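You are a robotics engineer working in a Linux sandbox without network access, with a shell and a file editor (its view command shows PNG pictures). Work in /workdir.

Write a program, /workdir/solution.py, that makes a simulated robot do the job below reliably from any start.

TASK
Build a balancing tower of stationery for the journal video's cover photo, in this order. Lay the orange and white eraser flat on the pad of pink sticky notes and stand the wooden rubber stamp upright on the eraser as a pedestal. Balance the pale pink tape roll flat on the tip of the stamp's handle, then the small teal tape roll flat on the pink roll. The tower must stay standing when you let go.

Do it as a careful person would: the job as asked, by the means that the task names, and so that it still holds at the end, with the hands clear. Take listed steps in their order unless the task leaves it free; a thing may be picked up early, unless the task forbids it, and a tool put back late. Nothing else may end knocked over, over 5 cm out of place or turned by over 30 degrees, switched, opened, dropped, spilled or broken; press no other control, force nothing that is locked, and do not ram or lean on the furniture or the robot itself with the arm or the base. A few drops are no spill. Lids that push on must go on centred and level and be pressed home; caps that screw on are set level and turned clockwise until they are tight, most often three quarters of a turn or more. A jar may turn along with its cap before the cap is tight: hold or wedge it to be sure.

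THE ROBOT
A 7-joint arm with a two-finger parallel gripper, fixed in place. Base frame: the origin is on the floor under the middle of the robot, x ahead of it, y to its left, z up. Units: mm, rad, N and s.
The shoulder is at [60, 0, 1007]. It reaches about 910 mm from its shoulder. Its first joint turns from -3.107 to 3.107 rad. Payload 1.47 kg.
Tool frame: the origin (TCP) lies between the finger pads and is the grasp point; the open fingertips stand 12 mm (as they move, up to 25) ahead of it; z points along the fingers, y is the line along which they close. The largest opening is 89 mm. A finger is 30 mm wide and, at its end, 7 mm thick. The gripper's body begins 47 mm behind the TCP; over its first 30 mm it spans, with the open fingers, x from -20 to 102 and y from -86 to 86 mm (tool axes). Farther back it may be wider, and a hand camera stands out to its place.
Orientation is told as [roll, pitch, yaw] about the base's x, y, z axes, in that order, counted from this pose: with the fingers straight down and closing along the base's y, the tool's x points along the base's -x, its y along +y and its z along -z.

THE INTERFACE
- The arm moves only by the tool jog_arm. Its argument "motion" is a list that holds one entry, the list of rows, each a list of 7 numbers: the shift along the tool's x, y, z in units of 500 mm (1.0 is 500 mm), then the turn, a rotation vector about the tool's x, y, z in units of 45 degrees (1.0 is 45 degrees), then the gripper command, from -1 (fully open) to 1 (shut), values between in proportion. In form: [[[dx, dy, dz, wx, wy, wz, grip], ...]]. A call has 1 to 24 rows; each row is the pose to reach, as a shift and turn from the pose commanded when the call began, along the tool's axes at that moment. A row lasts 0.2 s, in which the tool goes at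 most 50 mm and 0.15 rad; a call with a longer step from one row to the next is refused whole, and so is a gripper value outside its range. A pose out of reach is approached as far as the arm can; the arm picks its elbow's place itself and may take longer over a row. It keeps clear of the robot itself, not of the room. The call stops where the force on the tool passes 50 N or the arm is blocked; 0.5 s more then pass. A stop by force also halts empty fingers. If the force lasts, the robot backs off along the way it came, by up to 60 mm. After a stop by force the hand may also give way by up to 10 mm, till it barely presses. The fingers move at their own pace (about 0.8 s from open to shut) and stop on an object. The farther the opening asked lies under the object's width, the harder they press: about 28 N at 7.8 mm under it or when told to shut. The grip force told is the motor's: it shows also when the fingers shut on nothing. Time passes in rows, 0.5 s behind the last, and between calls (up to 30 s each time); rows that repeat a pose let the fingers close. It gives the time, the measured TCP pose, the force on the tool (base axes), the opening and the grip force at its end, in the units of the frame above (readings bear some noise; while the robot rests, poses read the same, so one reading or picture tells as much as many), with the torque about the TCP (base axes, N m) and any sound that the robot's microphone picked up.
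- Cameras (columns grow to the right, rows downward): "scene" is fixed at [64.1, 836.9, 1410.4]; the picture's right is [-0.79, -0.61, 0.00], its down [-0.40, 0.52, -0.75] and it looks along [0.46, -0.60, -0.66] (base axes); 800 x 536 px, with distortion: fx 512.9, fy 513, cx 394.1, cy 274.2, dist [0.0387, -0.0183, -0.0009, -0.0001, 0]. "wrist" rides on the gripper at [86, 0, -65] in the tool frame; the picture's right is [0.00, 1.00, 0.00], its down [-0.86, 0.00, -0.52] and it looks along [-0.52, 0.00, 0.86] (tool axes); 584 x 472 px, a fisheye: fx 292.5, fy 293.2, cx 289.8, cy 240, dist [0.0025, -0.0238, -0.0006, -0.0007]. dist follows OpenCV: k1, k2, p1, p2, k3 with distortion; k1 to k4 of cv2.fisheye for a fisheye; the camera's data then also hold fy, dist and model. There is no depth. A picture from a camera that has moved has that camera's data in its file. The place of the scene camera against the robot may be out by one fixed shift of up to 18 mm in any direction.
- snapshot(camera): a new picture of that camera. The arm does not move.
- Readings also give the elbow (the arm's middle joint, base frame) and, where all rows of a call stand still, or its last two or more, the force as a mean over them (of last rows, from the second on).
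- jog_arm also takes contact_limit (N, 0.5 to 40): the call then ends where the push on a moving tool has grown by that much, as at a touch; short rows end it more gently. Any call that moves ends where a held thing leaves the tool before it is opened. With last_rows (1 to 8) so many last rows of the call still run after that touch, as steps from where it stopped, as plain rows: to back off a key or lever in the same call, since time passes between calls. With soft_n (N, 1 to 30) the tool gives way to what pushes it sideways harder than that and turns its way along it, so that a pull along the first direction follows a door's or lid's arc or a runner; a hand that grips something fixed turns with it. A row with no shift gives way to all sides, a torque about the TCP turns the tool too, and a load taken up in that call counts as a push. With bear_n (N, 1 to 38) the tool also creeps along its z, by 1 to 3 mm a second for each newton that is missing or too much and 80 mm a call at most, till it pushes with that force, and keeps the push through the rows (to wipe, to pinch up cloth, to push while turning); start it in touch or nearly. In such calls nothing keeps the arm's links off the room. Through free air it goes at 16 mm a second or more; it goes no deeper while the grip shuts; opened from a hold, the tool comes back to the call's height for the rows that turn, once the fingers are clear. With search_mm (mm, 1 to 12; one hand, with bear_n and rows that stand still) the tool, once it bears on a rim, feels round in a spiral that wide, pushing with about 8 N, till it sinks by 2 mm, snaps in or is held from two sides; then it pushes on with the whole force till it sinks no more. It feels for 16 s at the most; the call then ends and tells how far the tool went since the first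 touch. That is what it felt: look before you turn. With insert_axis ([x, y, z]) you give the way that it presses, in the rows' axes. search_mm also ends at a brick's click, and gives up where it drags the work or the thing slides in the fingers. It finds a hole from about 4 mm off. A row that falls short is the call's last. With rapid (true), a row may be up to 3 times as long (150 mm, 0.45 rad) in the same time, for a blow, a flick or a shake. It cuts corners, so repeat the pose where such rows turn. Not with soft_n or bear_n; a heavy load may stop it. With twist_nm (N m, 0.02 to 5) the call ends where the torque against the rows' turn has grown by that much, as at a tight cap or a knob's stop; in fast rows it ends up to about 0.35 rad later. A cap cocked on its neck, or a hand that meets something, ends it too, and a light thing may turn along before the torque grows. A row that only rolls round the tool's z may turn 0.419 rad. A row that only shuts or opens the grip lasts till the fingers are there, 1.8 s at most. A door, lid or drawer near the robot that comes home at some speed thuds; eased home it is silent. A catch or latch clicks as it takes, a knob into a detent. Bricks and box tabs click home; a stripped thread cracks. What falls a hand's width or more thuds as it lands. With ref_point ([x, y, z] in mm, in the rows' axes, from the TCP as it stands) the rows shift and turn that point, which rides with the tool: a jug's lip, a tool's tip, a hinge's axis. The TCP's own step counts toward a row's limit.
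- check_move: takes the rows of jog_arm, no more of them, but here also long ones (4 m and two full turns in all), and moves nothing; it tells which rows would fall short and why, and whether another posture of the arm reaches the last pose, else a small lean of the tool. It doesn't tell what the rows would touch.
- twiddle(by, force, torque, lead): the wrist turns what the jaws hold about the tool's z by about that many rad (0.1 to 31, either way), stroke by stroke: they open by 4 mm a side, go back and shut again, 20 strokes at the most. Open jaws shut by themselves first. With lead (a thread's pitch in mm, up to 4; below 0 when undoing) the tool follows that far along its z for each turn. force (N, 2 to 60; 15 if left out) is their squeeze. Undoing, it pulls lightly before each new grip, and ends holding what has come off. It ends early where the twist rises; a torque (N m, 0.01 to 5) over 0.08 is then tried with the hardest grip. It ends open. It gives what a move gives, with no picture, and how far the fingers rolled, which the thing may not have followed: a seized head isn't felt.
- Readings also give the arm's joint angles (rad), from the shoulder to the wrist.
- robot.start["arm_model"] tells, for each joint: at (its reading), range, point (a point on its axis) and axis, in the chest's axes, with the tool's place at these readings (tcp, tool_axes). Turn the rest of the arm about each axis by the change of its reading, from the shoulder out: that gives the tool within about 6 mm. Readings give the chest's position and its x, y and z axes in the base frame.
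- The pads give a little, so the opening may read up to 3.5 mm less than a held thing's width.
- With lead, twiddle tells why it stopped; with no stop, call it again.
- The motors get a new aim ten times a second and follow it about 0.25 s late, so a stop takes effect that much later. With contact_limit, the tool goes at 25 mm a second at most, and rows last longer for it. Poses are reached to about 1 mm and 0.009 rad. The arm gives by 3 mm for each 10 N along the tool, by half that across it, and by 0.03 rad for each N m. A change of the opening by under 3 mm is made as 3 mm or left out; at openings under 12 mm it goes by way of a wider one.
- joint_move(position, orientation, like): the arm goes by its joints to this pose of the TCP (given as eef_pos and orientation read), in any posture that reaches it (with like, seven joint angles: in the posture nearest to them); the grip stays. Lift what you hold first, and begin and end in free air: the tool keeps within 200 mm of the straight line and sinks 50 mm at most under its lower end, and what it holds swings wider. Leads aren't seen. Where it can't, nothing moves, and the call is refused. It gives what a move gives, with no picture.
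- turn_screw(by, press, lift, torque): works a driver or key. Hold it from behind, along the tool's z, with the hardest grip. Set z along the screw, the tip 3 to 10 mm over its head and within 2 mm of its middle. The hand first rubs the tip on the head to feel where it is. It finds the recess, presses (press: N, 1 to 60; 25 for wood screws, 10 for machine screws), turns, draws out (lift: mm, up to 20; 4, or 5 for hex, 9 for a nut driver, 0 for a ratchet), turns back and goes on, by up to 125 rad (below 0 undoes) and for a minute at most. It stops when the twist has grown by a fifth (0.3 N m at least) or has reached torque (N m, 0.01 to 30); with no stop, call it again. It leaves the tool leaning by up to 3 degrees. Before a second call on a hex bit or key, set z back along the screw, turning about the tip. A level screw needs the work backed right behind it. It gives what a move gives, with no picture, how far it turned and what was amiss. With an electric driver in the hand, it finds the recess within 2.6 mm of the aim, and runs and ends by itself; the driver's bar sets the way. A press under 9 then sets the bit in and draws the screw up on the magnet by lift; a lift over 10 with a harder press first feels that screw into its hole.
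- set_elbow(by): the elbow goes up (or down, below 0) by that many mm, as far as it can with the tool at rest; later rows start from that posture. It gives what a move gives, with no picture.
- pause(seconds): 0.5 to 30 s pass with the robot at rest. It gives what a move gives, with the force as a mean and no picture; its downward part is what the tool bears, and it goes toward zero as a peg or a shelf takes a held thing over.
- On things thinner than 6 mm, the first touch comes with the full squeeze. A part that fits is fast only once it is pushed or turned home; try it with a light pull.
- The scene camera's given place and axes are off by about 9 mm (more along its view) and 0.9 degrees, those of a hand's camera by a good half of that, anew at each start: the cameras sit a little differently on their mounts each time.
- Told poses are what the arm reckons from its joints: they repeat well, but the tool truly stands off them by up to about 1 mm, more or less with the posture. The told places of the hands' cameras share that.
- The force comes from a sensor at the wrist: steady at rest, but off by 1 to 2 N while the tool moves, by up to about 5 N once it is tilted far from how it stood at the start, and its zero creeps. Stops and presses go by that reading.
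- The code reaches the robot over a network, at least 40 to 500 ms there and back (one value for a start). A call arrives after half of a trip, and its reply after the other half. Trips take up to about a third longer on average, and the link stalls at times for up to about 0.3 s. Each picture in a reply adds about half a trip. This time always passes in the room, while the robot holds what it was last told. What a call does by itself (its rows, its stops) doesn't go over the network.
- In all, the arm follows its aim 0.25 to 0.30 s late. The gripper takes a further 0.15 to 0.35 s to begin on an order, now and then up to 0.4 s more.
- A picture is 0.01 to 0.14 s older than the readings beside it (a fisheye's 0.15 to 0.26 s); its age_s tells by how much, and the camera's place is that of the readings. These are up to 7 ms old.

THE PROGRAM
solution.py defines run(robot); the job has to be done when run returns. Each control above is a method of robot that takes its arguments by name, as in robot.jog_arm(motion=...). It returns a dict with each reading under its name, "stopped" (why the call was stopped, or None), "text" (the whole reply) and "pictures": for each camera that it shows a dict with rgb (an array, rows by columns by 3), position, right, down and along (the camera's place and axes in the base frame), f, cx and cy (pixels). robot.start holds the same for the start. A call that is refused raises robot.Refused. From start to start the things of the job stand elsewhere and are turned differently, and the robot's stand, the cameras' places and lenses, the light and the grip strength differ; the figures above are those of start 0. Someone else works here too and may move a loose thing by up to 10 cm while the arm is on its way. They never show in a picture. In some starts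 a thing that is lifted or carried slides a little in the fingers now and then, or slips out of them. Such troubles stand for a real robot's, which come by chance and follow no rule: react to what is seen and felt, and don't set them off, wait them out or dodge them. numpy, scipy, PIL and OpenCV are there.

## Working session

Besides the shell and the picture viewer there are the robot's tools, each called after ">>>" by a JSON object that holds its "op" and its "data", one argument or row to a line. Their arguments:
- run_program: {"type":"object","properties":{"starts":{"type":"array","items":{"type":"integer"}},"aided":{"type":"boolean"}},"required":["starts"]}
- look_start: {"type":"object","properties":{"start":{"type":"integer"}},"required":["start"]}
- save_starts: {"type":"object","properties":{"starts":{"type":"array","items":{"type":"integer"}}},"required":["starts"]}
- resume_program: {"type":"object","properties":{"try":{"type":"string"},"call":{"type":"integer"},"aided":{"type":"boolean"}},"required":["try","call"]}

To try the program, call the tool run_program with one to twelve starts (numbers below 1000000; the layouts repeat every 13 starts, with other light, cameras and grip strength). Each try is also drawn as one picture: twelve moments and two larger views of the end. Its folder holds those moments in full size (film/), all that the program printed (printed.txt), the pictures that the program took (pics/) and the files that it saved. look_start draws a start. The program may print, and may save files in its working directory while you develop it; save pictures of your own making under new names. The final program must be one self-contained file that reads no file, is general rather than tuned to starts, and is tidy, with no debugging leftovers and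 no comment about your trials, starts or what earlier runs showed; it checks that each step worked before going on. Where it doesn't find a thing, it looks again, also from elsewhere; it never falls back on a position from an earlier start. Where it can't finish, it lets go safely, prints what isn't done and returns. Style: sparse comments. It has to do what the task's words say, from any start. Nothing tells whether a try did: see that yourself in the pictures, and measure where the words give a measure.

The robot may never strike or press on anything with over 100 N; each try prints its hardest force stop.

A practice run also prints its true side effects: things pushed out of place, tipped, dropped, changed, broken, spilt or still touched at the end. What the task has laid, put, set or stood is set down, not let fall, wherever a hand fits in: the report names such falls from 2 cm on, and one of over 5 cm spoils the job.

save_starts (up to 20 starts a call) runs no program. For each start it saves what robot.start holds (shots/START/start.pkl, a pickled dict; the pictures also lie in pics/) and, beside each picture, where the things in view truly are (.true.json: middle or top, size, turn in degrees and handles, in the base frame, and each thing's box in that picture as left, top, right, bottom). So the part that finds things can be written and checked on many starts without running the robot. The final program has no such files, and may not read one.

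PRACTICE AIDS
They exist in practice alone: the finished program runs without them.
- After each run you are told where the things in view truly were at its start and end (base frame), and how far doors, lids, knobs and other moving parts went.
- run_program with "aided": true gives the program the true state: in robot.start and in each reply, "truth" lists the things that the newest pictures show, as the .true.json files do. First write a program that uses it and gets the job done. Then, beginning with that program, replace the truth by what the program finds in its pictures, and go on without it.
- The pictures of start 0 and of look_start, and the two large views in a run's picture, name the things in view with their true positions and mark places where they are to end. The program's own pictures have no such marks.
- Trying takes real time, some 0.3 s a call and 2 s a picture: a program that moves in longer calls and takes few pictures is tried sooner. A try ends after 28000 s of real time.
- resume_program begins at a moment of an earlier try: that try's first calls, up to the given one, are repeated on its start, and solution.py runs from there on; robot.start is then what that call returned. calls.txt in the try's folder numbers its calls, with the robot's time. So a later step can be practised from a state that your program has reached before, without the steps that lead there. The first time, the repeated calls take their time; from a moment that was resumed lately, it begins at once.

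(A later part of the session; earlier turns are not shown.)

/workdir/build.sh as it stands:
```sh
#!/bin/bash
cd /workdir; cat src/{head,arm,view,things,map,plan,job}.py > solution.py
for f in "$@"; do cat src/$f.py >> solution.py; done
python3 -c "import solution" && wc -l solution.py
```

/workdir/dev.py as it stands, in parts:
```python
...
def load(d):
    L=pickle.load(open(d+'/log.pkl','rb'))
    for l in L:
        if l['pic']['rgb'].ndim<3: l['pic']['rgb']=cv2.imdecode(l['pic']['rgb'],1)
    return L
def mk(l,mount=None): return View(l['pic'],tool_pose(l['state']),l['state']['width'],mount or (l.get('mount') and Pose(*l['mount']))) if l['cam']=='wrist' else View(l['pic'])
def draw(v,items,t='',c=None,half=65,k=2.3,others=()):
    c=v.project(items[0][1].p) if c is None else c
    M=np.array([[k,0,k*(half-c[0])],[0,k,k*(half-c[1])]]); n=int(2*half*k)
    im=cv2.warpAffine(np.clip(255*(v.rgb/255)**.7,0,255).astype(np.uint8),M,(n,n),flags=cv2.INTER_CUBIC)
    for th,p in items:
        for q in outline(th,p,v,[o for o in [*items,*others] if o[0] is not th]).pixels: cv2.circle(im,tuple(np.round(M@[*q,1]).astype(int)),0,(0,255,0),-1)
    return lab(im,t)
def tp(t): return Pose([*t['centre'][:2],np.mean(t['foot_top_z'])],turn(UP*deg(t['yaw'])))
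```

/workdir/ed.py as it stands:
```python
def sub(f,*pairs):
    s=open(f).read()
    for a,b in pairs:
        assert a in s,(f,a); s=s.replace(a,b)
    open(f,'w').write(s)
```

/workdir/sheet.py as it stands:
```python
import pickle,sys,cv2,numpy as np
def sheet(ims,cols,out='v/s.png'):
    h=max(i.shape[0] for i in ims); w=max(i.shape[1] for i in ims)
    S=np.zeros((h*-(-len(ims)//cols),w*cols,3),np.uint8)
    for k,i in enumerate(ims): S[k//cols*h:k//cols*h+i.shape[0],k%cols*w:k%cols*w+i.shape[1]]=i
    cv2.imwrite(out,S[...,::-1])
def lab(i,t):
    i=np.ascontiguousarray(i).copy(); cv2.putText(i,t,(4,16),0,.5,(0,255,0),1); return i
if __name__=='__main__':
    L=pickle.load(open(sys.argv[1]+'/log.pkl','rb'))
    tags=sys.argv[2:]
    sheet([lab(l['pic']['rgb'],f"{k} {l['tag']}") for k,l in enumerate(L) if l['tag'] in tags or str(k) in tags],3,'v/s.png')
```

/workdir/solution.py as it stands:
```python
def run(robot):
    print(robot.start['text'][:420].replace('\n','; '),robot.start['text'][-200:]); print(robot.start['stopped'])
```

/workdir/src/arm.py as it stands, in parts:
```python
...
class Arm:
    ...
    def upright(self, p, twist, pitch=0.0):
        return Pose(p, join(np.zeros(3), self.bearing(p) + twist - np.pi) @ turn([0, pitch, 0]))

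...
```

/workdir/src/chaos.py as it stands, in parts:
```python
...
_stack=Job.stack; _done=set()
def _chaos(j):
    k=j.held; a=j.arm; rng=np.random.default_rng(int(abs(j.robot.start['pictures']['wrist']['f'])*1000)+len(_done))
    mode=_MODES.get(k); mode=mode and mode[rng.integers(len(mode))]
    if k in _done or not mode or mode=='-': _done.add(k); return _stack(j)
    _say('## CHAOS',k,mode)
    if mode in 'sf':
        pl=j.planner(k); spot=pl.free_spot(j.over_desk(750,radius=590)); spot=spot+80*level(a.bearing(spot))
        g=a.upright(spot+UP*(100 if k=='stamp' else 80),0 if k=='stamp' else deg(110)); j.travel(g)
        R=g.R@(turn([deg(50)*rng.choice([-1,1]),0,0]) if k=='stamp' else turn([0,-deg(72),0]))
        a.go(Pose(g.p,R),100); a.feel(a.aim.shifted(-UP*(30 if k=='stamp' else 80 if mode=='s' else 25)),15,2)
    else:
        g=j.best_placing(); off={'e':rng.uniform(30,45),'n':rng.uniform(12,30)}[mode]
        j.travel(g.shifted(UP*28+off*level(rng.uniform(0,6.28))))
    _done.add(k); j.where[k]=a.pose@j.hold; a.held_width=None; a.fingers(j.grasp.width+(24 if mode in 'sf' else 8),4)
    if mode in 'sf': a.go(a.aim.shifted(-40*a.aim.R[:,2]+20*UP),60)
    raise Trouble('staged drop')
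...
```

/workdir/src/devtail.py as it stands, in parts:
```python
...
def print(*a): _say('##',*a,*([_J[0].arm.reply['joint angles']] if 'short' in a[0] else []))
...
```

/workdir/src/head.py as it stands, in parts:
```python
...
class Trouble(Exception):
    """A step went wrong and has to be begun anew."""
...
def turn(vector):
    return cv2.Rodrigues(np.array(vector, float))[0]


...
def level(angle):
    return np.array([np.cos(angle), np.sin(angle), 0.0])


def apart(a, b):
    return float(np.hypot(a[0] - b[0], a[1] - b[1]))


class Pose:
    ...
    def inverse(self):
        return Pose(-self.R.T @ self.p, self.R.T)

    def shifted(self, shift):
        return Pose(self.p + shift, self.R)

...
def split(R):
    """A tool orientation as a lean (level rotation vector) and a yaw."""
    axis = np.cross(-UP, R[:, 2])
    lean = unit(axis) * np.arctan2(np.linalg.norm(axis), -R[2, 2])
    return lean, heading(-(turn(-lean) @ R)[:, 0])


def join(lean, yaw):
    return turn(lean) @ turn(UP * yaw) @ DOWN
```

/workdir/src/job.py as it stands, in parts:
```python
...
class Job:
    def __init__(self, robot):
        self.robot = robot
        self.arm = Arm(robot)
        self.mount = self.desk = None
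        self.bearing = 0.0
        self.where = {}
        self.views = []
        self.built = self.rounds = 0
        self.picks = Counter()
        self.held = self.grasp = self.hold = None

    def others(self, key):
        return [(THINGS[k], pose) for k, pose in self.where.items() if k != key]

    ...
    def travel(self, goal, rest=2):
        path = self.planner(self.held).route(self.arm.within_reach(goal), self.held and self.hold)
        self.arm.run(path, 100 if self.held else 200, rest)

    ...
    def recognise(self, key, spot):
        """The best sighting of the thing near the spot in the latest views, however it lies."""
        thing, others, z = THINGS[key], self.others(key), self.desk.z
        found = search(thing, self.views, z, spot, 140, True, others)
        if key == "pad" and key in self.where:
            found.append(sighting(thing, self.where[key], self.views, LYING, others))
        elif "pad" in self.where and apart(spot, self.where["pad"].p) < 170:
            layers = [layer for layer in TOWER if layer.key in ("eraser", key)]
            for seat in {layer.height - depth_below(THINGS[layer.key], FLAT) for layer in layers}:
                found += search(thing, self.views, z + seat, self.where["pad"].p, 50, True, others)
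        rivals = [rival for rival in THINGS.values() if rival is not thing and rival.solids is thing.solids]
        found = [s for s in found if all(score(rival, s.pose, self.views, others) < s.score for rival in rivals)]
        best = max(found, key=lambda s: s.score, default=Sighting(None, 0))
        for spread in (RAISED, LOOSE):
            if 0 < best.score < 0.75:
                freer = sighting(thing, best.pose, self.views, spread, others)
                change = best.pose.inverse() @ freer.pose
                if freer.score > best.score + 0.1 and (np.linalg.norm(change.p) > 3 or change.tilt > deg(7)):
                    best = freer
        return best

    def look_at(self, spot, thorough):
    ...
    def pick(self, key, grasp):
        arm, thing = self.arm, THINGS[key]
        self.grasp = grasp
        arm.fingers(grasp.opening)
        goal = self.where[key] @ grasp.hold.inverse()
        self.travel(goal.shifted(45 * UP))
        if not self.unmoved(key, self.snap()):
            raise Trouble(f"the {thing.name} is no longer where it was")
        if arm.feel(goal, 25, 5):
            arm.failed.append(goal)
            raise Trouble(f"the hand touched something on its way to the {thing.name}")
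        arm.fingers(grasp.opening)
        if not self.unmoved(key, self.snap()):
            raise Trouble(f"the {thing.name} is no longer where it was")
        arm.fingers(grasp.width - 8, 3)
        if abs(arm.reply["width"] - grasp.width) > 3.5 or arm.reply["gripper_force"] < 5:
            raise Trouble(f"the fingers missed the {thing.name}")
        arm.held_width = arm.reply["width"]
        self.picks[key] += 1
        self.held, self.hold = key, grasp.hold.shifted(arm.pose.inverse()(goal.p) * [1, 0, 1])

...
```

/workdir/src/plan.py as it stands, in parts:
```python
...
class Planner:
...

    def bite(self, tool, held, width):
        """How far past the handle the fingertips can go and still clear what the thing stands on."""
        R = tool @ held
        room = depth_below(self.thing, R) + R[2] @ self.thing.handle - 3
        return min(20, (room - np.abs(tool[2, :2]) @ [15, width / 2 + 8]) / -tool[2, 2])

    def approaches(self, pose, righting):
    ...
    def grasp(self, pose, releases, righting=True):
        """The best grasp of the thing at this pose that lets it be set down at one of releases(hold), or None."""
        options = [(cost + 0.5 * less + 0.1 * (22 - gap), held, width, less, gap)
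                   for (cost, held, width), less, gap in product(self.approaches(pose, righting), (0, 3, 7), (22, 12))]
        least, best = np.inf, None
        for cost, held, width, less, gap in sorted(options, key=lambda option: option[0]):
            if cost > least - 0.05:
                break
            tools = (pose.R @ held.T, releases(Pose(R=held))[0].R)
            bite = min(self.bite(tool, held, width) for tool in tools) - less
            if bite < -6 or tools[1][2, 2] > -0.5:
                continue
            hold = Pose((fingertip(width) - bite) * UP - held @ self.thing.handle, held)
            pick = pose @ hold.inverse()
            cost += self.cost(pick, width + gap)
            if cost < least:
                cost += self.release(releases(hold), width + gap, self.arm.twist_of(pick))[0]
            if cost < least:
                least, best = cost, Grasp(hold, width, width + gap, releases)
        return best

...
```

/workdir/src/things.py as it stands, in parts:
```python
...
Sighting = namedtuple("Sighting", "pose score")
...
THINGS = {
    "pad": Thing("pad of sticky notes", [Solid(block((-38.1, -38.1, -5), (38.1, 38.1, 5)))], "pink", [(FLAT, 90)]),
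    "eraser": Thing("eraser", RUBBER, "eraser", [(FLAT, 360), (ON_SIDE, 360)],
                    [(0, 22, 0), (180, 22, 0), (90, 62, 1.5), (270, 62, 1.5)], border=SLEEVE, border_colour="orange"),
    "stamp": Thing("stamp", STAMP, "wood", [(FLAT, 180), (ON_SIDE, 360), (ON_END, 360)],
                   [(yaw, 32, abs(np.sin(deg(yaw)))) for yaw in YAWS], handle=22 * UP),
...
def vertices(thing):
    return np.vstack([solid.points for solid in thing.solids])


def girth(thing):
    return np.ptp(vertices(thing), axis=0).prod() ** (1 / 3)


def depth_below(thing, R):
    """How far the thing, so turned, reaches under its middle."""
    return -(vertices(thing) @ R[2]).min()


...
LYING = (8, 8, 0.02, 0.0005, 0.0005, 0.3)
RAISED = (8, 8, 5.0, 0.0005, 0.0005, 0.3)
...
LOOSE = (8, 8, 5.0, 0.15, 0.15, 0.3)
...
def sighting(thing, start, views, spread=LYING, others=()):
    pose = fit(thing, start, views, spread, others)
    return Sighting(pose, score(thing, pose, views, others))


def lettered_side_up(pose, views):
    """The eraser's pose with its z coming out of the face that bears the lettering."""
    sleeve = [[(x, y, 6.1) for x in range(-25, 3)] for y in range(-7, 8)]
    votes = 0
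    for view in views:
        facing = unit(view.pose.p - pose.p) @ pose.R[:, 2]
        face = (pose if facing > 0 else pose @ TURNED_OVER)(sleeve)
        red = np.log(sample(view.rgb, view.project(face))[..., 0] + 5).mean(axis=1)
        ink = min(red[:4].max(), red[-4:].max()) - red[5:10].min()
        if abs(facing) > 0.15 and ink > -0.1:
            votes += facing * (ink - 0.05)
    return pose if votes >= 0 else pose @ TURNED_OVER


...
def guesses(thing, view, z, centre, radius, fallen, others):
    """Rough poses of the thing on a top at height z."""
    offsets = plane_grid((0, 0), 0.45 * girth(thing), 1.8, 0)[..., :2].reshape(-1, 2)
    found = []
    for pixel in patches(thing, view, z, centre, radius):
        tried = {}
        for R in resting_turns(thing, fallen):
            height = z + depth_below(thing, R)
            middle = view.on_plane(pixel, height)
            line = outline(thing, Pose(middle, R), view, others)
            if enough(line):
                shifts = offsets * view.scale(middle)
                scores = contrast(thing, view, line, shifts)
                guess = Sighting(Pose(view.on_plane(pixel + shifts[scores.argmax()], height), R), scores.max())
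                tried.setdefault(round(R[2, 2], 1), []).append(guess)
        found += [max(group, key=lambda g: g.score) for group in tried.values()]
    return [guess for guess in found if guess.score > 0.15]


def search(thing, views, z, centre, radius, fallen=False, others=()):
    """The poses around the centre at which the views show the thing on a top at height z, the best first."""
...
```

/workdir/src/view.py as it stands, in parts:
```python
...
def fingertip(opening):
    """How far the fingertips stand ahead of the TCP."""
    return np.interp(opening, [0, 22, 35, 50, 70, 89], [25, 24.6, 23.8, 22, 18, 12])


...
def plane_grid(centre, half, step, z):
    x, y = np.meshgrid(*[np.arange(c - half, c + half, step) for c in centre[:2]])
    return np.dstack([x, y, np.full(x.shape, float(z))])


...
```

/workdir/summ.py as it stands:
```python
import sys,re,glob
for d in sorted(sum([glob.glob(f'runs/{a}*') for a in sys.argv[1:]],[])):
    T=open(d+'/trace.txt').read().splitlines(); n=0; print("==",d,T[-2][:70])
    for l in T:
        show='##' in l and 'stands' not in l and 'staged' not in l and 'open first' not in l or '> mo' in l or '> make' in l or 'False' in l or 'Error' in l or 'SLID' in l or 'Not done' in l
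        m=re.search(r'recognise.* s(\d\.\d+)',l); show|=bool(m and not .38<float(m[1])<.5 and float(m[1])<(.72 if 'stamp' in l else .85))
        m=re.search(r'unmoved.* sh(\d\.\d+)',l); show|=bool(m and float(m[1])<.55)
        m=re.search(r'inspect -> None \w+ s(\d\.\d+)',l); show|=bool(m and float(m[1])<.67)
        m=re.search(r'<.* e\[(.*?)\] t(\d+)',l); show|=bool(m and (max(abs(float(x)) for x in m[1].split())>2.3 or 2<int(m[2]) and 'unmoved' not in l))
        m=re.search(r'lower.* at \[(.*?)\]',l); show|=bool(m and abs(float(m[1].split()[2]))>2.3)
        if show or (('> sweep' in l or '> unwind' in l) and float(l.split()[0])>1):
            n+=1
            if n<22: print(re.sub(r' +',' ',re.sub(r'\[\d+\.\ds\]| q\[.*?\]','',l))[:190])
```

View /workdir/v/s.png

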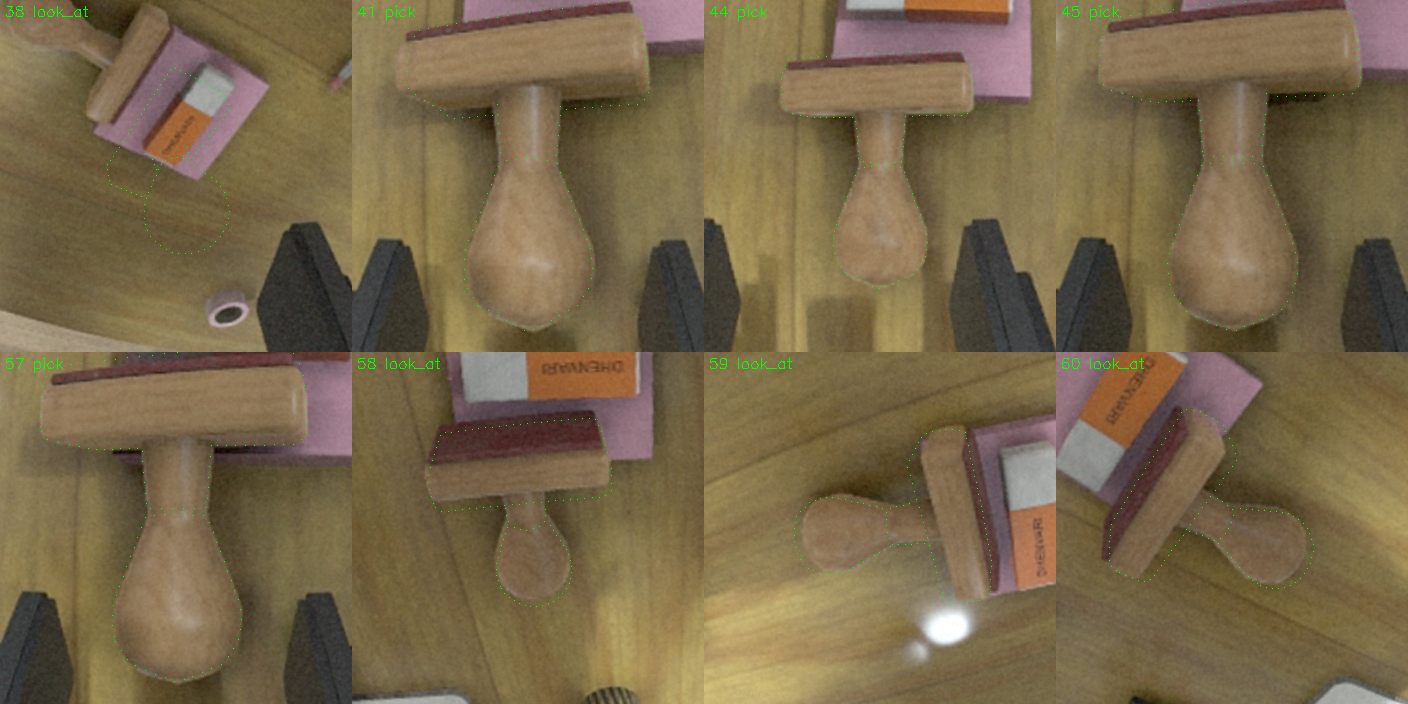

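```bash
cd /workdir && python3 - <<'E'
from ed import sub
sub('src/plan.py',
('''    def bite(self, tool, held, width):
        """How far past the handle the fingertips can go and still clear what the thing stands on."""
        R = tool @ held
        room = depth_below(self.thing, R) + R[2] @ self.thing.handle - 3
        return min(20, (room - np.abs(tool[2, :2]) @ [15, width / 2 + 8]) / -tool[2, 2])
''','''    def bite(self, tools, held, width):
        """Where across the fingers the handle sits, and how far past it their tips go while they clear the ground."""
        across, bites = np.array([0, 6, -6]), np.full(3, 20.0)
        for tool in tools:
            R = tool @ held
            room = depth_below(self.thing, R) + R[2] @ self.thing.handle - 3 - tool[2, 0] * across
            bites = np.minimum(bites, (room - np.abs(tool[2, :2]) @ [15, width / 2 + 8]) / -tool[2, 2])
        best = np.argmax(np.minimum(bites, 10) - 0.4 * np.abs(across))
        return across[best], bites[best]
'''),
('''            bite = min(self.bite(tool, held, width) for tool in tools) - less
            if bite < -6 or tools[1][2, 2] > -0.5:
                continue
            hold = Pose((fingertip(width) - bite) * UP - held @ self.thing.handle, held)
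''','''            across, bite = self.bite(tools, held, width)
            if bite - less < (6 if self.thing.handle.any() else -6) or tools[1][2, 2] > -0.5:
                continue
            hold = Pose([across, 0, fingertip(width) - bite + less] - held @ self.thing.handle, held)
'''))
sub('src/job.py',
('''            raise Trouble(f"the fingers missed''','''            arm.failed.append(goal)
            raise Trouble(f"the fingers missed'''),
('''        self.views = []
        for twist in twists:
            self.travel(arm.upright(np.r_[spot[:2], self.desk.z + top + 55], twist))
''','''        hang = self.hold(vertices(THINGS[self.held]))[:, 2].max() if self.held else 0
        self.views = []
        for twist in twists:
            pose = arm.upright(np.r_[spot[:2], self.desk.z + top + max(55, hang + 15)], twist)
            self.travel(pose @ Pose([-0.8 * hang, 0, 0]))
'''),
('''        best = max(found, key=lambda s: s.score, default=Sighting(None, 0))
        for spread in (RAISED, LOOSE):
            if 0 < best.score < 0.75:
                freer = sighting(thing, best.pose, self.views, spread, others)
                change = best.pose.inverse() @ freer.pose
                if freer.score > best.score + 0.1 and (np.linalg.norm(change.p) > 3 or change.tilt > deg(7)):
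                    best = freer
        return best
''','''        found = [propped(thing, s, self.views, others) for s in sorted(found, key=lambda s: -s.score)[:3]]
        return max(found, key=lambda s: s.score, default=Sighting(None, 0))
'''))
sub('src/things.py',('''def lettered_side_up(''','''def propped(thing, seen, views, others):
    """The sighting, or a clearly better one in which the thing lies or leans on something."""
    for spread in (RAISED, LOOSE, LOOSE):
        if 0.1 < seen.score < 0.9:
            freer = sighting(thing, seen.pose, views, spread, others)
            change = seen.pose.inverse() @ freer.pose
            if freer.score > seen.score + 0.07 and (np.linalg.norm(change.p) > 3 or change.tilt > deg(7)):
                seen = freer
    return seen


def lettered_side_up('''))
E
cat > rep.py <<'E'
# replays recognise on logged look_at groups
from dev import *
from multiprocessing import Pool
NAME=dict(pad='sticky',eraser='eraser',stamp='rubber',pink='washi',teal='washi')
def work(d):
    L=load(d); T=[l.split() for l in open(d+'/trace.txt') if ' recognise ' in l]; out=[]
    for t in T:
        c=float(t[0]); key=t[2]; idx=[i for i,l in enumerate(L) if abs(l['state']['clock']-c)<.06 and l['tag']=='look_at']
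        if not idx or key=='pad': continue
        i=idx[-1]; g=[i]; ends={float(x[0]) for x in T}
        while len(g)<3 and L[g[0]-1]['tag']=='look_at' and round(L[g[0]-1]['state']['clock'],1) not in ends: g.insert(0,g[0]-1)
        j=Job.__new__(Job); j.views=[mk(L[k]) for k in g]; j.where={k:Pose(*q) for k,q in L[i]['where'].items()}
        j.desk=type('D',(),dict(z=L[i]['z'])); s=' '.join(t); spot=np.array(s.split('[')[1].split(']')[0].split(),float)
        t0=time.process_time(); r=j.recognise(key,spot); dt=time.process_time()-t0
        tr=[x for k in g for x in L[k]['truth'] or [] if x['name'].startswith(NAME[key])]
        if r.pose is None or not tr: continue
        x=min(tr,key=lambda x:apart(x['centre'],r.pose.p)); import re
        out.append((d[5:],c,key,float(re.search(r' s(\d\.\d+)',s)[1]),r.score,r.pose.p-tp(x).p,np.degrees(r.pose.tilt),x['tilt'],dt))
    return out
if __name__=='__main__':
    R=sum(Pool(2).map(work,[d for a in sys.argv[1:] for d in sorted(glob.glob(f'runs/{a}*')) if os.path.exists(d+'/trace.txt')]),[])
    print(len(R),'mean time',np.mean([r[-1] for r in R])); n=0
    for d,c,k,s0,s,e,t,tt,dt in R:
        dtl=min(abs(t-tt),abs(180-t-tt) if k!='stamp' else 99)
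        if s>.42 and (s<.7 or np.abs(e).max()>2.5 or dtl>4):
            n+=1
            if n<30: print(d,c,k,s0,f'{s:.2f}',e.round(1),round(t),tt)
E
time python3 rep.py 015 013_start41 012_start39 007
python3 - <<'E'
from dev import *
L=load('runs/015_start45'); last=None
for l in L:
    for t in l['truth'] or []:
        if 'washi' in t['name'] and t['yaw'] in(-45,-41) and t['centre']!=last: last=t['centre']; print(l['state']['clock'],last)
E
```

```text
90 mean time 2.6631969887333335
015_start44 220.2 stamp 0.64 0.65 [ 1.3 -0.3 -1. ] 90 97
015_start44 886.7 stamp 0.63 0.63 [ 0.  -1.6 -2.7] 90 103
015_start45 85.6 eraser 0.67 0.67 [ 0.  -0.5  0.8] 90 90
015_start45 230.7 stamp 0.55 0.58 [ 0.6 -1.5 -0.3] 90 99
015_start45 294.5 stamp 0.7 0.70 [-0.1 -1.   0.2] 97 99
015_start45 314.9 stamp 0.6 0.60 [ 0.5 -1.  -2.3] 90 99
015_start47 192.7 stamp 0.61 0.61 [0.8 0.6 0. ] 90 89
32.7 [372.0, 434.0, 757.0]
208.8 [353.0, 483.0, 757.0]
real	3m29.939s
user	4m8.522s
sys	0m1.499s
```

```bash
cd /workdir && python3 - <<'E'
from ed import sub
sub('src/chaos.py',("    if mode in 'sf':\n        pl=","""    if mode=='m':
        _done.add(k); d=(70 if k=='eraser' else 9)*level(rng.uniform(0,6.28))
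        for l in TOWER[:j.built+1]: j.where[l.key]=j.where[l.key].shifted(d)
        return _stack(j)
    if mode in 'sf':
        pl="""))
E
./build.sh devtail chaos; echo "_MODES=dict(eraser='m',stamp='m',pink='m',teal='m')" >> solution.py
```

```text
1497 solution.py
```

>>> {"op": "run_program", "data": {
  "starts": [48,49],
  "aided": true
}}

```text
start 48: the program ran to its end; ended at 278 s after 157 calls; force stops 0; side effects: none; picture: runs/017_start48/film.png
truly, at the start (base frame, mm): eraser middle [371.0, 387.0, 756.0], turned 78.0 degrees; sticky notes middle [317.0, 605.0, 755.0], turned 53.0 degrees; rubber stamp middle [426.0, 460.0, 789.0], turned -118.0 degrees; washi tape roll middle [614.0, 414.0, 757.0], turned -64.0 degrees; washi tape roll middle [404.0, 646.0, 757.0], turned 29.0 degrees
truly, at the end (base frame, mm): eraser middle [317.0, 605.0, 766.0], turned -127.0 degrees; sticky notes middle [317.0, 605.0, 755.0], turned 53.0 degrees; rubber stamp middle [317.0, 605.0, 811.0], turned -127.0 degrees; washi tape roll middle [317.0, 605.0, 850.0], turned 12.0 degrees; washi tape roll middle [317.0, 605.0, 865.0], turned -60.0 degrees; washi tape roll middle [257.0, 762.0, 757.0], turned -45.0 degrees; striped planet sticker middle [383.0, 778.0, 766.0], turned -45.0 degrees; coral sunburst sticker middle [364.0, 795.0, 766.0], turned -45.0 degrees; slim teal star sticker middle [387.0, 801.0, 766.0], turned -45.0 degrees; tracker page fold middle [452.0, 829.0, 764.0], turned to 0.0 degrees (shut 0.0, open 60.0); october page middle [513.0, 767.0, 757.0], turned to -0.0 degrees (shut 0.0, open 178.0); tracker page middle [460.0, 821.0, 761.0], turned to -0.3 degrees (shut 0.0, open 124.0); purple-ink brush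 pen middle [556.0, 686.0, 761.0], turned 44.0 degrees; bullet journal middle [513.0, 767.0, 753.0], turned -45.0 degrees; magenta gel pen cap middle [640.0, 715.0, 885.0], turned 112.0 degrees; tracker page fold middle [434.0, 846.0, 766.0], turned to -0.6 degrees (shut 0.0, open 60.0)
truly, parts that move: october page turns from 0 (shut) to 178 (open) degrees: -0 at the start, -0 to -0 on the way, -0 at the end; thermal printer design dial turns from -45 (shut) to 45 (open) degrees: -0 at the start, -0 to -0 on the way, -0 at the end; print key slides from 0 (shut) to 2 (open) mm: -0 at the start, -0 to -0 on the way, -0 at the end; thermal printer power switch slides from 0 (shut) to 10 (open) mm: 0 at the start, 0 to 0 on the way, 0 at the end; blank page turns from 0 (shut) to 178 (open) degrees: -0 at the start, -0 to -0 on the way, -0 at the end; tracker page fold turns from 0 (shut) to 60 (open) degrees: 0 at the start, 0 to 0 on the way, 0 at the end; tracker page turns from 0 (shut) to 124 (open) degrees: -0.3 at the start, -0.3 to -0.3 on the way, -0.3 at the end; tracker page fold turns from 0 (shut) to 60 (open) degrees: -0.6 at the start, -0.6 to -0.6 on the way, -0.6 at the end

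start 49: the program ran to its end; ended at 658 s after 369 calls; force stops 0; side effects: none; picture: runs/017_start49/film.png
truly, at the start (base frame, mm): eraser middle [546.0, 277.0, 756.0], turned 22.0 degrees; sticky notes middle [319.0, 453.0, 755.0], turned -55.0 degrees; rubber stamp middle [670.0, 285.0, 789.0], turned 162.0 degrees; washi tape roll middle [787.0, 90.0, 757.0], turned 98.0 degrees; washi tape roll middle [284.0, 591.0, 757.0], turned -159.0 degrees
truly, at the end (base frame, mm): eraser middle [319.0, 453.0, 766.0], turned 35.0 degrees; sticky notes middle [319.0, 453.0, 755.0], turned -55.0 degrees; rubber stamp middle [320.0, 453.0, 811.0], turned -145.0 degrees; washi tape roll middle [320.0, 454.0, 850.0], turned -170.0 degrees; washi tape roll middle [321.0, 454.0, 865.0], turned -142.0 degrees; washi tape roll middle [478.0, 540.0, 757.0], turned -45.0 degrees; striped planet sticker middle [418.0, 742.0, 766.0], turned -45.0 degrees; coral sunburst sticker middle [399.0, 760.0, 766.0], turned -45.0 degrees; slim teal star sticker middle [422.0, 765.0, 766.0], turned -45.0 degrees; purple-ink brush pen middle [591.0, 651.0, 761.0], turned 44.0 degrees; magenta gel pen cap middle [675.0, 680.0, 885.0], turned 112.0 degrees; october page middle [548.0, 732.0, 757.0], turned to -0.0 degrees (shut 0.0, open 178.0); blank page middle [548.0, 732.0, 756.0], turned to -0.0 degrees (shut 0.0, open 178.0); bullet journal middle [548.0, 732.0, 753.0], turned -45.0 degrees; purple pen cap middle [681.0, 523.0, 755.0], turned 77.0 degrees
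truly, parts that move: october page turns from 0 (shut) to 178 (open) degrees: -0 at the start, -0 to -0 on the way, -0 at the end; thermal printer design dial turns from -45 (shut) to 45 (open) degrees: -0 at the start, -0 to -0 on the way, -0 at the end; print key slides from 0 (shut) to 2 (open) mm: -0 at the start, -0 to -0 on the way, -0 at the end; thermal printer power switch slides from 0 (shut) to 10 (open) mm: 0 at the start, 0 to 0 on the way, 0 at the end; blank page turns from 0 (shut) to 178 (open) degrees: -0 at the start, -0 to -0 on the way, -0 at the end; tracker page turns from 0 (shut) to 124 (open) degrees: -0.3 at the start, -0.3 to -0.3 on the way, -0.3 at the end; tracker page fold turns from 0 (shut) to 60 (open) degrees: 0 at the start, 0 to 0 on the way, 0 at the end; tracker page fold turns from 0 (shut) to 60 (open) degrees: -0.6 at the start, -0.6 to -0.6 on the way, -0.6 at the end
```

```bash
cd /workdir && ./build.sh devtail chaos; echo "_MODES=dict(eraser='e',stamp='n',pink='-',teal='-')" >> solution.py
```

```text
1497 solution.py
```

>>> {"op": "run_program", "data": {
  "starts": [44,52],
  "aided": true
}}

```text
start 44: the program ran to its end; ended at 430 s after 234 calls; force stops 0; side effects: none; picture: runs/018_start44/film.png
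truly, at the start (base frame, mm): eraser middle [537.0, 306.0, 756.0], turned -49.0 degrees; sticky notes middle [582.0, 444.0, 755.0], turned 131.0 degrees; rubber stamp middle [437.0, 467.0, 789.0], turned -125.0 degrees; washi tape roll middle [575.0, 240.0, 757.0], turned 7.0 degrees; washi tape roll middle [350.0, 472.0, 757.0], turned -117.0 degrees
truly, at the end (base frame, mm): eraser middle [581.0, 443.0, 766.0], turned 42.0 degrees; sticky notes middle [582.0, 444.0, 755.0], turned 132.0 degrees; rubber stamp middle [580.0, 445.0, 811.0], turned -134.0 degrees; washi tape roll middle [580.0, 445.0, 850.0], turned 22.0 degrees; washi tape roll middle [580.0, 445.0, 865.0], turned -130.0 degrees; magenta gel pen cap middle [675.0, 680.0, 885.0], turned 112.0 degrees; purple pen cap middle [681.0, 523.0, 755.0], turned 77.0 degrees; black fineliner cap middle [699.0, 671.0, 879.0], turned 109.0 degrees; blue fineliner cap middle [724.0, 680.0, 879.0], turned 127.0 degrees; pencil middle [749.0, 467.0, 754.0], turned 33.0 degrees; pink highlighter cap middle [665.0, 714.0, 866.0], turned 122.0 degrees; washi tape roll middle [445.0, 574.0, 757.0], turned -45.0 degrees; purple-ink brush pen middle [591.0, 651.0, 761.0], turned 44.0 degrees; magenta gel pen middle [681.0, 687.0, 827.0], turned 112.0 degrees; black fineliner middle [700.0, 680.0, 824.0], turned 109.0 degrees; grey fineliner cap middle [676.0, 744.0, 879.0], turned -145.0 degrees
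truly, parts that move: october page turns from 0 (shut) to 178 (open) degrees: -0 at the start, -0 to -0 on the way, -0 at the end; blank page turns from 0 (shut) to 178 (open) degrees: -0 at the start, -0 to -0 on the way, -0 at the end; thermal printer design dial turns from -45 (shut) to 45 (open) degrees: -0 at the start, -0 to -0 on the way, -0 at the end; print key slides from 0 (shut) to 2 (open) mm: -0 at the start, -0 to -0 on the way, -0 at the end; thermal printer power switch slides from 0 (shut) to 10 (open) mm: 0 at the start, 0 to 0 on the way, 0 at the end; tracker page turns from 0 (shut) to 124 (open) degrees: -0.3 at the start, -0.3 to -0.3 on the way, -0.3 at the end; sticker pack end flap turns from 0 (shut) to 178 (open) degrees: -0 at the start, -0 to -0 on the way, -0 at the end; sticker sheet fold turns from 0 (shut) to 70 (open) degrees: 0.9 at the start, 0.9 to 0.9 on the way, 0.9 at the end

start 52: the program ran to its end; ended at 538 s after 260 calls; force stops 0; side effects: none; picture: runs/018_start52/film.png
truly, at the start (base frame, mm): eraser middle [660.0, 369.0, 756.0], turned -94.0 degrees; sticky notes middle [544.0, 489.0, 755.0], turned 131.0 degrees; rubber stamp middle [749.0, 237.0, 789.0], turned -150.0 degrees; washi tape roll middle [742.0, 38.0, 757.0], turned 79.0 degrees; washi tape roll middle [364.0, 650.0, 757.0], turned 79.0 degrees
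truly, at the end (base frame, mm): eraser middle [543.0, 489.0, 766.0], turned -139.0 degrees; sticky notes middle [544.0, 489.0, 755.0], turned 131.0 degrees; rubber stamp middle [544.0, 489.0, 811.0], turned -139.0 degrees; washi tape roll middle [544.0, 489.0, 850.0], turned 118.0 degrees; washi tape roll middle [544.0, 490.0, 865.0], turned 61.0 degrees; magenta gel pen cap middle [675.0, 680.0, 885.0], turned 112.0 degrees; black fineliner cap middle [699.0, 671.0, 879.0], turned 109.0 degrees; washi tape roll middle [445.0, 573.0, 757.0], turned -45.0 degrees; purple pen cap middle [681.0, 523.0, 755.0], turned 77.0 degrees; pink highlighter cap middle [665.0, 714.0, 866.0], turned 122.0 degrees; blue fineliner cap middle [724.0, 680.0, 879.0], turned 127.0 degrees; purple-ink brush pen middle [591.0, 651.0, 761.0], turned 44.0 degrees; magenta gel pen middle [681.0, 687.0, 827.0], turned 112.0 degrees; black fineliner middle [700.0, 680.0, 824.0], turned 109.0 degrees; grey fineliner cap middle [676.0, 744.0, 879.0], turned -145.0 degrees; pencil middle [749.0, 467.0, 754.0], turned 33.0 degrees
truly, parts that move: thermal printer design dial turns from -45 (shut) to 45 (open) degrees: -0 at the start, -0 to -0 on the way, -0 at the end; print key slides from 0 (shut) to 2 (open) mm: -0 at the start, -0 to -0 on the way, -0 at the end; thermal printer power switch slides from 0 (shut) to 10 (open) mm: 0 at the start, 0 to 0 on the way, 0 at the end; october page turns from 0 (shut) to 178 (open) degrees: -0 at the start, -0 to -0 on the way, -0 at the end; tracker page turns from 0 (shut) to 124 (open) degrees: -0.3 at the start, -0.3 to -0.3 on the way, -0.3 at the end; tracker page fold turns from 0 (shut) to 60 (open) degrees: 0 at the start, 0 to 0 on the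 way, 0 at the end; tracker page fold turns from 0 (shut) to 60 (open) degrees: -0.6 at the start, -0.6 to -0.6 on the way, -0.6 at the end; thermal printer lid turns from 0 (shut) to 105 (open) degrees: -0 at the start, -0 to -0 on the way, -0 at the end
```

```bash
cd /workdir && ./build.sh; python3 summ.py 017 018 | cut -c1-150
```

```text
1405 solution.py
== runs/017_start48  275.0 ## The tower stands.
 49.7 recognise eraser [370.6 387.8 756.6] -> [370.7 387.6 756.6] y78 t0.0 s0.80 <eraser e[-0.3 0.6 0.6] t0> 
 64.7 ## CHAOS eraser m
 71.5 unmoved pad v14 -> False d[0.1 2.6 0. ] n78 sh0.09 ag0.03 <eraser e[ -0.5 -0.1 -34.5] t1> 
 128.5 ## CHAOS stamp m
 132.2 unmoved eraser v27 -> False d[ 5.2 -1. -0. ] n74 sh0.69 ag0.00 <eraser e[-8. -3.5 0.5] t0> 
 183.6 ## CHAOS pink m
 191.2 unmoved stamp v38 -> False d[ 2.8 -5. -0. ] n81 sh0.48 ag0.48 <rubber e[-0.5 8.8 0.5] t0> 
 240.2 ## CHAOS teal m
 244.1 unmoved pink v49 -> False d[-2.5 -2.6 0. ] n38 sh0.46 ag0.41 <washi e[5.6 6.8 0.5] t0> 
== runs/017_start49  655.4 ## The tower stands.
 62.3 ## CHAOS eraser m
 66.6 unmoved pad v14 -> False d[-1.4 0.5 0. ] n78 sh0.24 ag0.00 <eraser e[ -0.5 1.8 -34.7] t0> 
 121.8 ## CHAOS stamp m
 129.3 unmoved eraser v27 -> False d[3.9 0.3 0. ] n74 sh0.76 ag0.00 <eraser e[-8.7 -3.3 0.3] t0> 
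 135.1 recognise pad [309.8 449.9 755.4] -> [313.7 458.9 755.3] y35 t0.0 s0.46 <sticky e[-5.3 5.9 0.3] t0> 
 174.8 > sweep 750.2581153120509 560 1.3
 174.8 > unwind 750.2581153120509 160
 229.6 ## CHAOS pink m
 241.0 follow_slide v50 -> None hold [-0.7 0. 24.3] y-31 t167.0 now [-0.4 0.3 0.1] SLID sh0.88 w34.3 <washi e[-1.1 -0.7 0.3] t0> 
 241.0 unmoved stamp v50 -> False d[-3.4 -4.4 -0. ] n60 sh0.41 ag0.27 <rubber e[-1. 8.8 0.3] t0> 
 246.8 recognise pad [317.4 462. 755.3] -> [311.7 462.2 755.3] y35 t0.0 s0.33 <sticky e[-7.3 9.2 0.3] t0> 
 266.3 follow_slide v56 -> None hold [-0.7 0. 24.3] y-31 t167.0 now [-0.5 0.3 0.1] SLID sh0.91 w34.3 <washi e[-1.4 0. 0.5] t0> 
 274.5 follow_slide v57 -> None hold [-0.7 0. 24.3] y-31 t167.0 now [-0.4 0.3 -0.1] SLID sh0.94 w34.3 <washi e[-1.4 -0.1 0.3] t0> 
 302.5 ## CHAOS teal m
 306.8 unmoved pink v64 -> False d[-2. -2.5 -0. ] n57 sh0.38 ag0.25 <washi e[4.4 6.6 0.3] t1> 
 312.6 recognise pad [323.4 460.4 755.5] -> [323.5 457.2 755.5] y35 t0.0 s0.59 <sticky e[4.5 4.2 0.5] t0> 
 324.8 recognise pad [323.5 457.2 755.5] -> [323.8 457.4 755.5] y35 t0.0 s0.55 <sticky e[4.8 4.4 0.5] t0> 
 324.8 ## Beginning the step anew: the pad of sticky notes is out of sight.
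 344.1 > sweep 750.2581153120509 560 1.3
 344.1 > unwind 750.2581153120509 160
 382.6 recognise pad [318.1 453.2 755.3] -> [303.8 443.2 755.3] y35 t0.0 s0.44 <sticky e[-15.2 -9.8 0.3] t0> 
== runs/018_start44  427.4 ## The tower stands.
 62.7 ## CHAOS eraser e
 80.8 recognise eraser [615.9 419.3 796.2] -> [630.4 403.2 762.7] y42 t90.0 s0.95 <eraser e[0.4 0.2 1.7] t90> 
 80.8 > move_aside eraser
 119.3 recognise eraser [529.6 328.2 762.8] -> [530.1 327.9 762.7] y-24 t90.0 s0.97 <eraser e[ 1.1 -1.1 1.7] t90> 
 119.3 > move_aside eraser
 170.0 follow_slide v26 -> None hold [ 0.1 0. 21.6] y-0 t180.0 now [-0.1 0.2 0.8] sh1.00 w21.8 <eraser e[ 0.6 -0. 2.5] t0> 
 178.0 follow_slide v27 -> None hold [ 0.1 0. 21.6] y-0 t180.0 now [-0.1 0.2 0.9] sh1.00 w21.8 <eraser e[0.6 0.5 2.7] t0> 
 211.3 ## CHAOS stamp n
 227.0 recognise stamp [556.8 425.8 841. ] -> [490.1 461.7 768.3] y-136 t90.0 s0.75 <rubber e[ 2.1 -1.3 2.8] t89> 
 237.4 recognise stamp [490.1 461.7 768.3] -> [489.5 462.1 767.6] y-136 t90.0 s0.69 <rubber e[ 1.5 -0.9 2.1] t89> 
 258.3 recognise stamp [489.5 462.1 767.6] -> [489.1 462.6 767.6] y-136 t90.0 s0.75 <rubber e[ 1.1 -0.4 2.1] t89> 
 258.3 > move_aside stamp
== runs/018_start52  534.1 ## The tower stands.
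 73.2 ## CHAOS eraser e
 76.0 ## Beginning the step anew: the held thing slipped out of the fingers.
 105.1 ## CHAOS eraser e
 124.0 recognise eraser [578.6 461.6 794.6] -> [591.6 447.6 761.7] y-140 t90.0 s0.91 <eraser e[ 0.6 -1.4 0.7] t90> 
 124.0 > move_aside eraser
 141.1 ## Beginning the step anew: the held thing slipped out of the fingers.
 220.7 ## CHAOS stamp n
 241.6 recognise stamp [520.3 470.3 839.5] -> [455.3 394.3 773.7] y61 t108.0 s0.71 <rubber e[ 2.3 -0.7 1.2] t108> 
 252.2 recognise stamp [455.3 394.3 773.7] -> [454.6 393.9 773.7] y61 t108.0 s0.78 <rubber e[ 1.6 -1.1 1.2] t108> 
 252.2 > move_aside stamp
 294.5 recognise stamp [455. 393. 773.5] -> [455.1 392.2 773.7] y76 t108.0 s0.80 <rubber e[ 2.1 -0.8 1.2] t108> 
 294.5 > move_aside stamp
 415.7 ## Beginning the step anew: the held thing slipped out of the fingers.
```

```bash
cd /workdir && python3 - <<'E'
from ed import sub
sub('src/things.py',("    offsets = plane_grid((0, 0), 0.45 * girth(thing), 1.8, 0)[..., :2].reshape(-1, 2)",
"    breadth = max(girth(thing), np.median(np.ptp(vertices(thing), axis=0)))\n    offsets = plane_grid((0, 0), 0.45 * breadth, 1.8, 0)[..., :2].reshape(-1, 2)"))
E
cat > t.py <<'E'
from dev import *
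L=load('runs/017_start49'); ims=[]
for c in (135.1,246.8,312.6,382.6):
    i=[i for i,l in enumerate(L) if abs(l['state']['clock']-c)<.06][-1]
    j=Job.__new__(Job); j.views=[mk(L[k]) for k in (i-1,i)]; j.where={k:Pose(*q) for k,q in L[i]['where'].items()}
    j.desk=type('D',(),dict(z=L[i]['z'])); r=j.recognise('pad',j.where['pad'].p); T=Pose([319,453,755.3],turn(UP*deg(35)))
    print(c,r.pose.p,r.score,'true',sighting(THINGS['pad'],T,j.views,LYING,j.others('pad')).score)
    for v in j.views: ims.append(draw(v,[(THINGS['pad'],r.pose)],f"{c}",half=110,k=1.3,others=j.others('pad')))
sheet(ims,4)
E
python3 t.py
```

```text
135.1 [317.74 453.18 755.26] 0.9951951205730438 true 0.9958276748657227
246.8 [318.01 453.23 755.26] 0.9034110009670258 true 0.9050746858119965
312.6 [317.41 452.86 755.26] 0.9135877788066864 true 0.9137842357158661Traceback (most recent call last):
  File "/workdir/t.py", line 6, in <module>
    j.desk=type('D',(),dict(z=L[i]['z'])); r=j.recognise('pad',j.where['pad'].p); T=Pose([319,453,755.3],turn(UP*deg(35)))
                                                               ~~~~~~~^^^^^^^
KeyError: 'pad'
```

View /workdir/v/s.png

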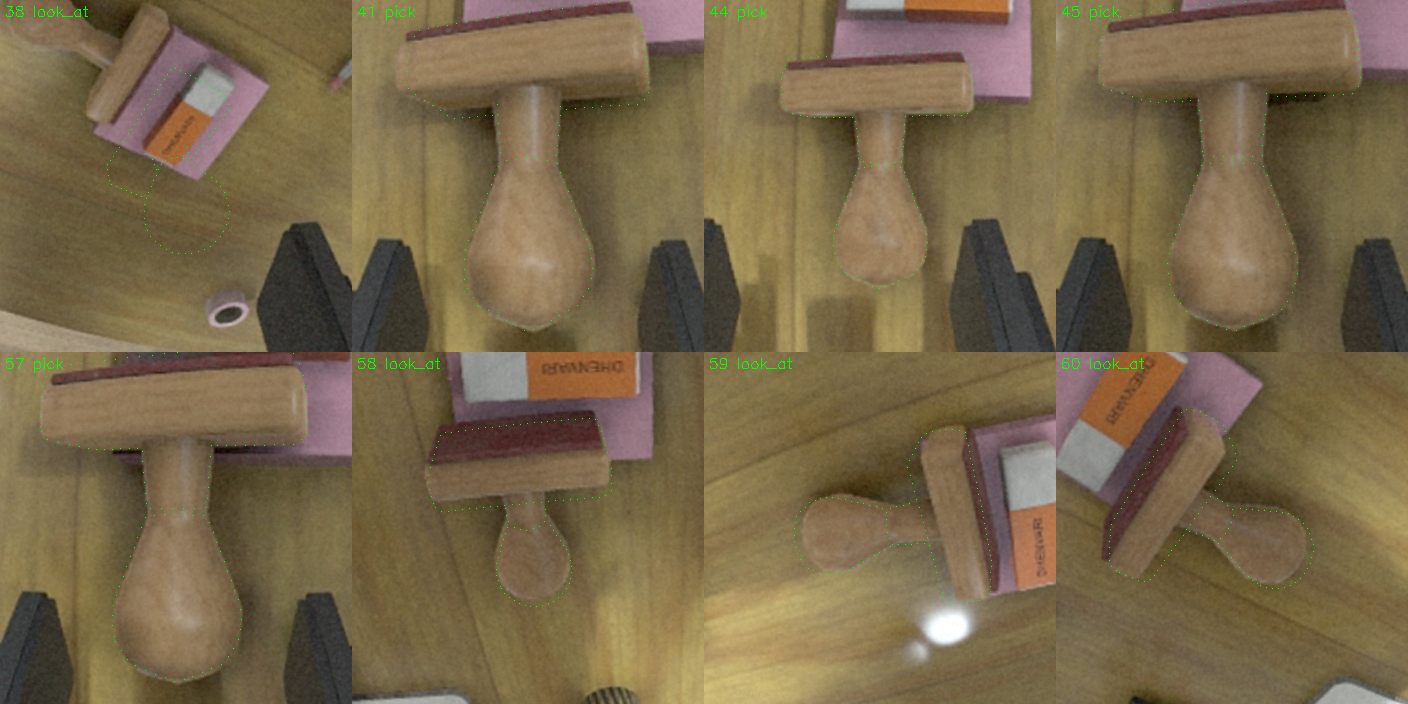

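```bash
cd /workdir; grep "pick pink" runs/017_start49/trace.txt; ./build.sh devtail
```

```text
 218.3 > pick pink G([ 0.   0.  22.6] y-31 t167.0 w35 o57)
 463.5 > pick pink G([ 0.   0.  19.3] y75 t180.0 w35 o57)
 577.9 > pick pink G([ 0.   0.  19.3] y45 t180.0 w35 o57)
1469 solution.py
```

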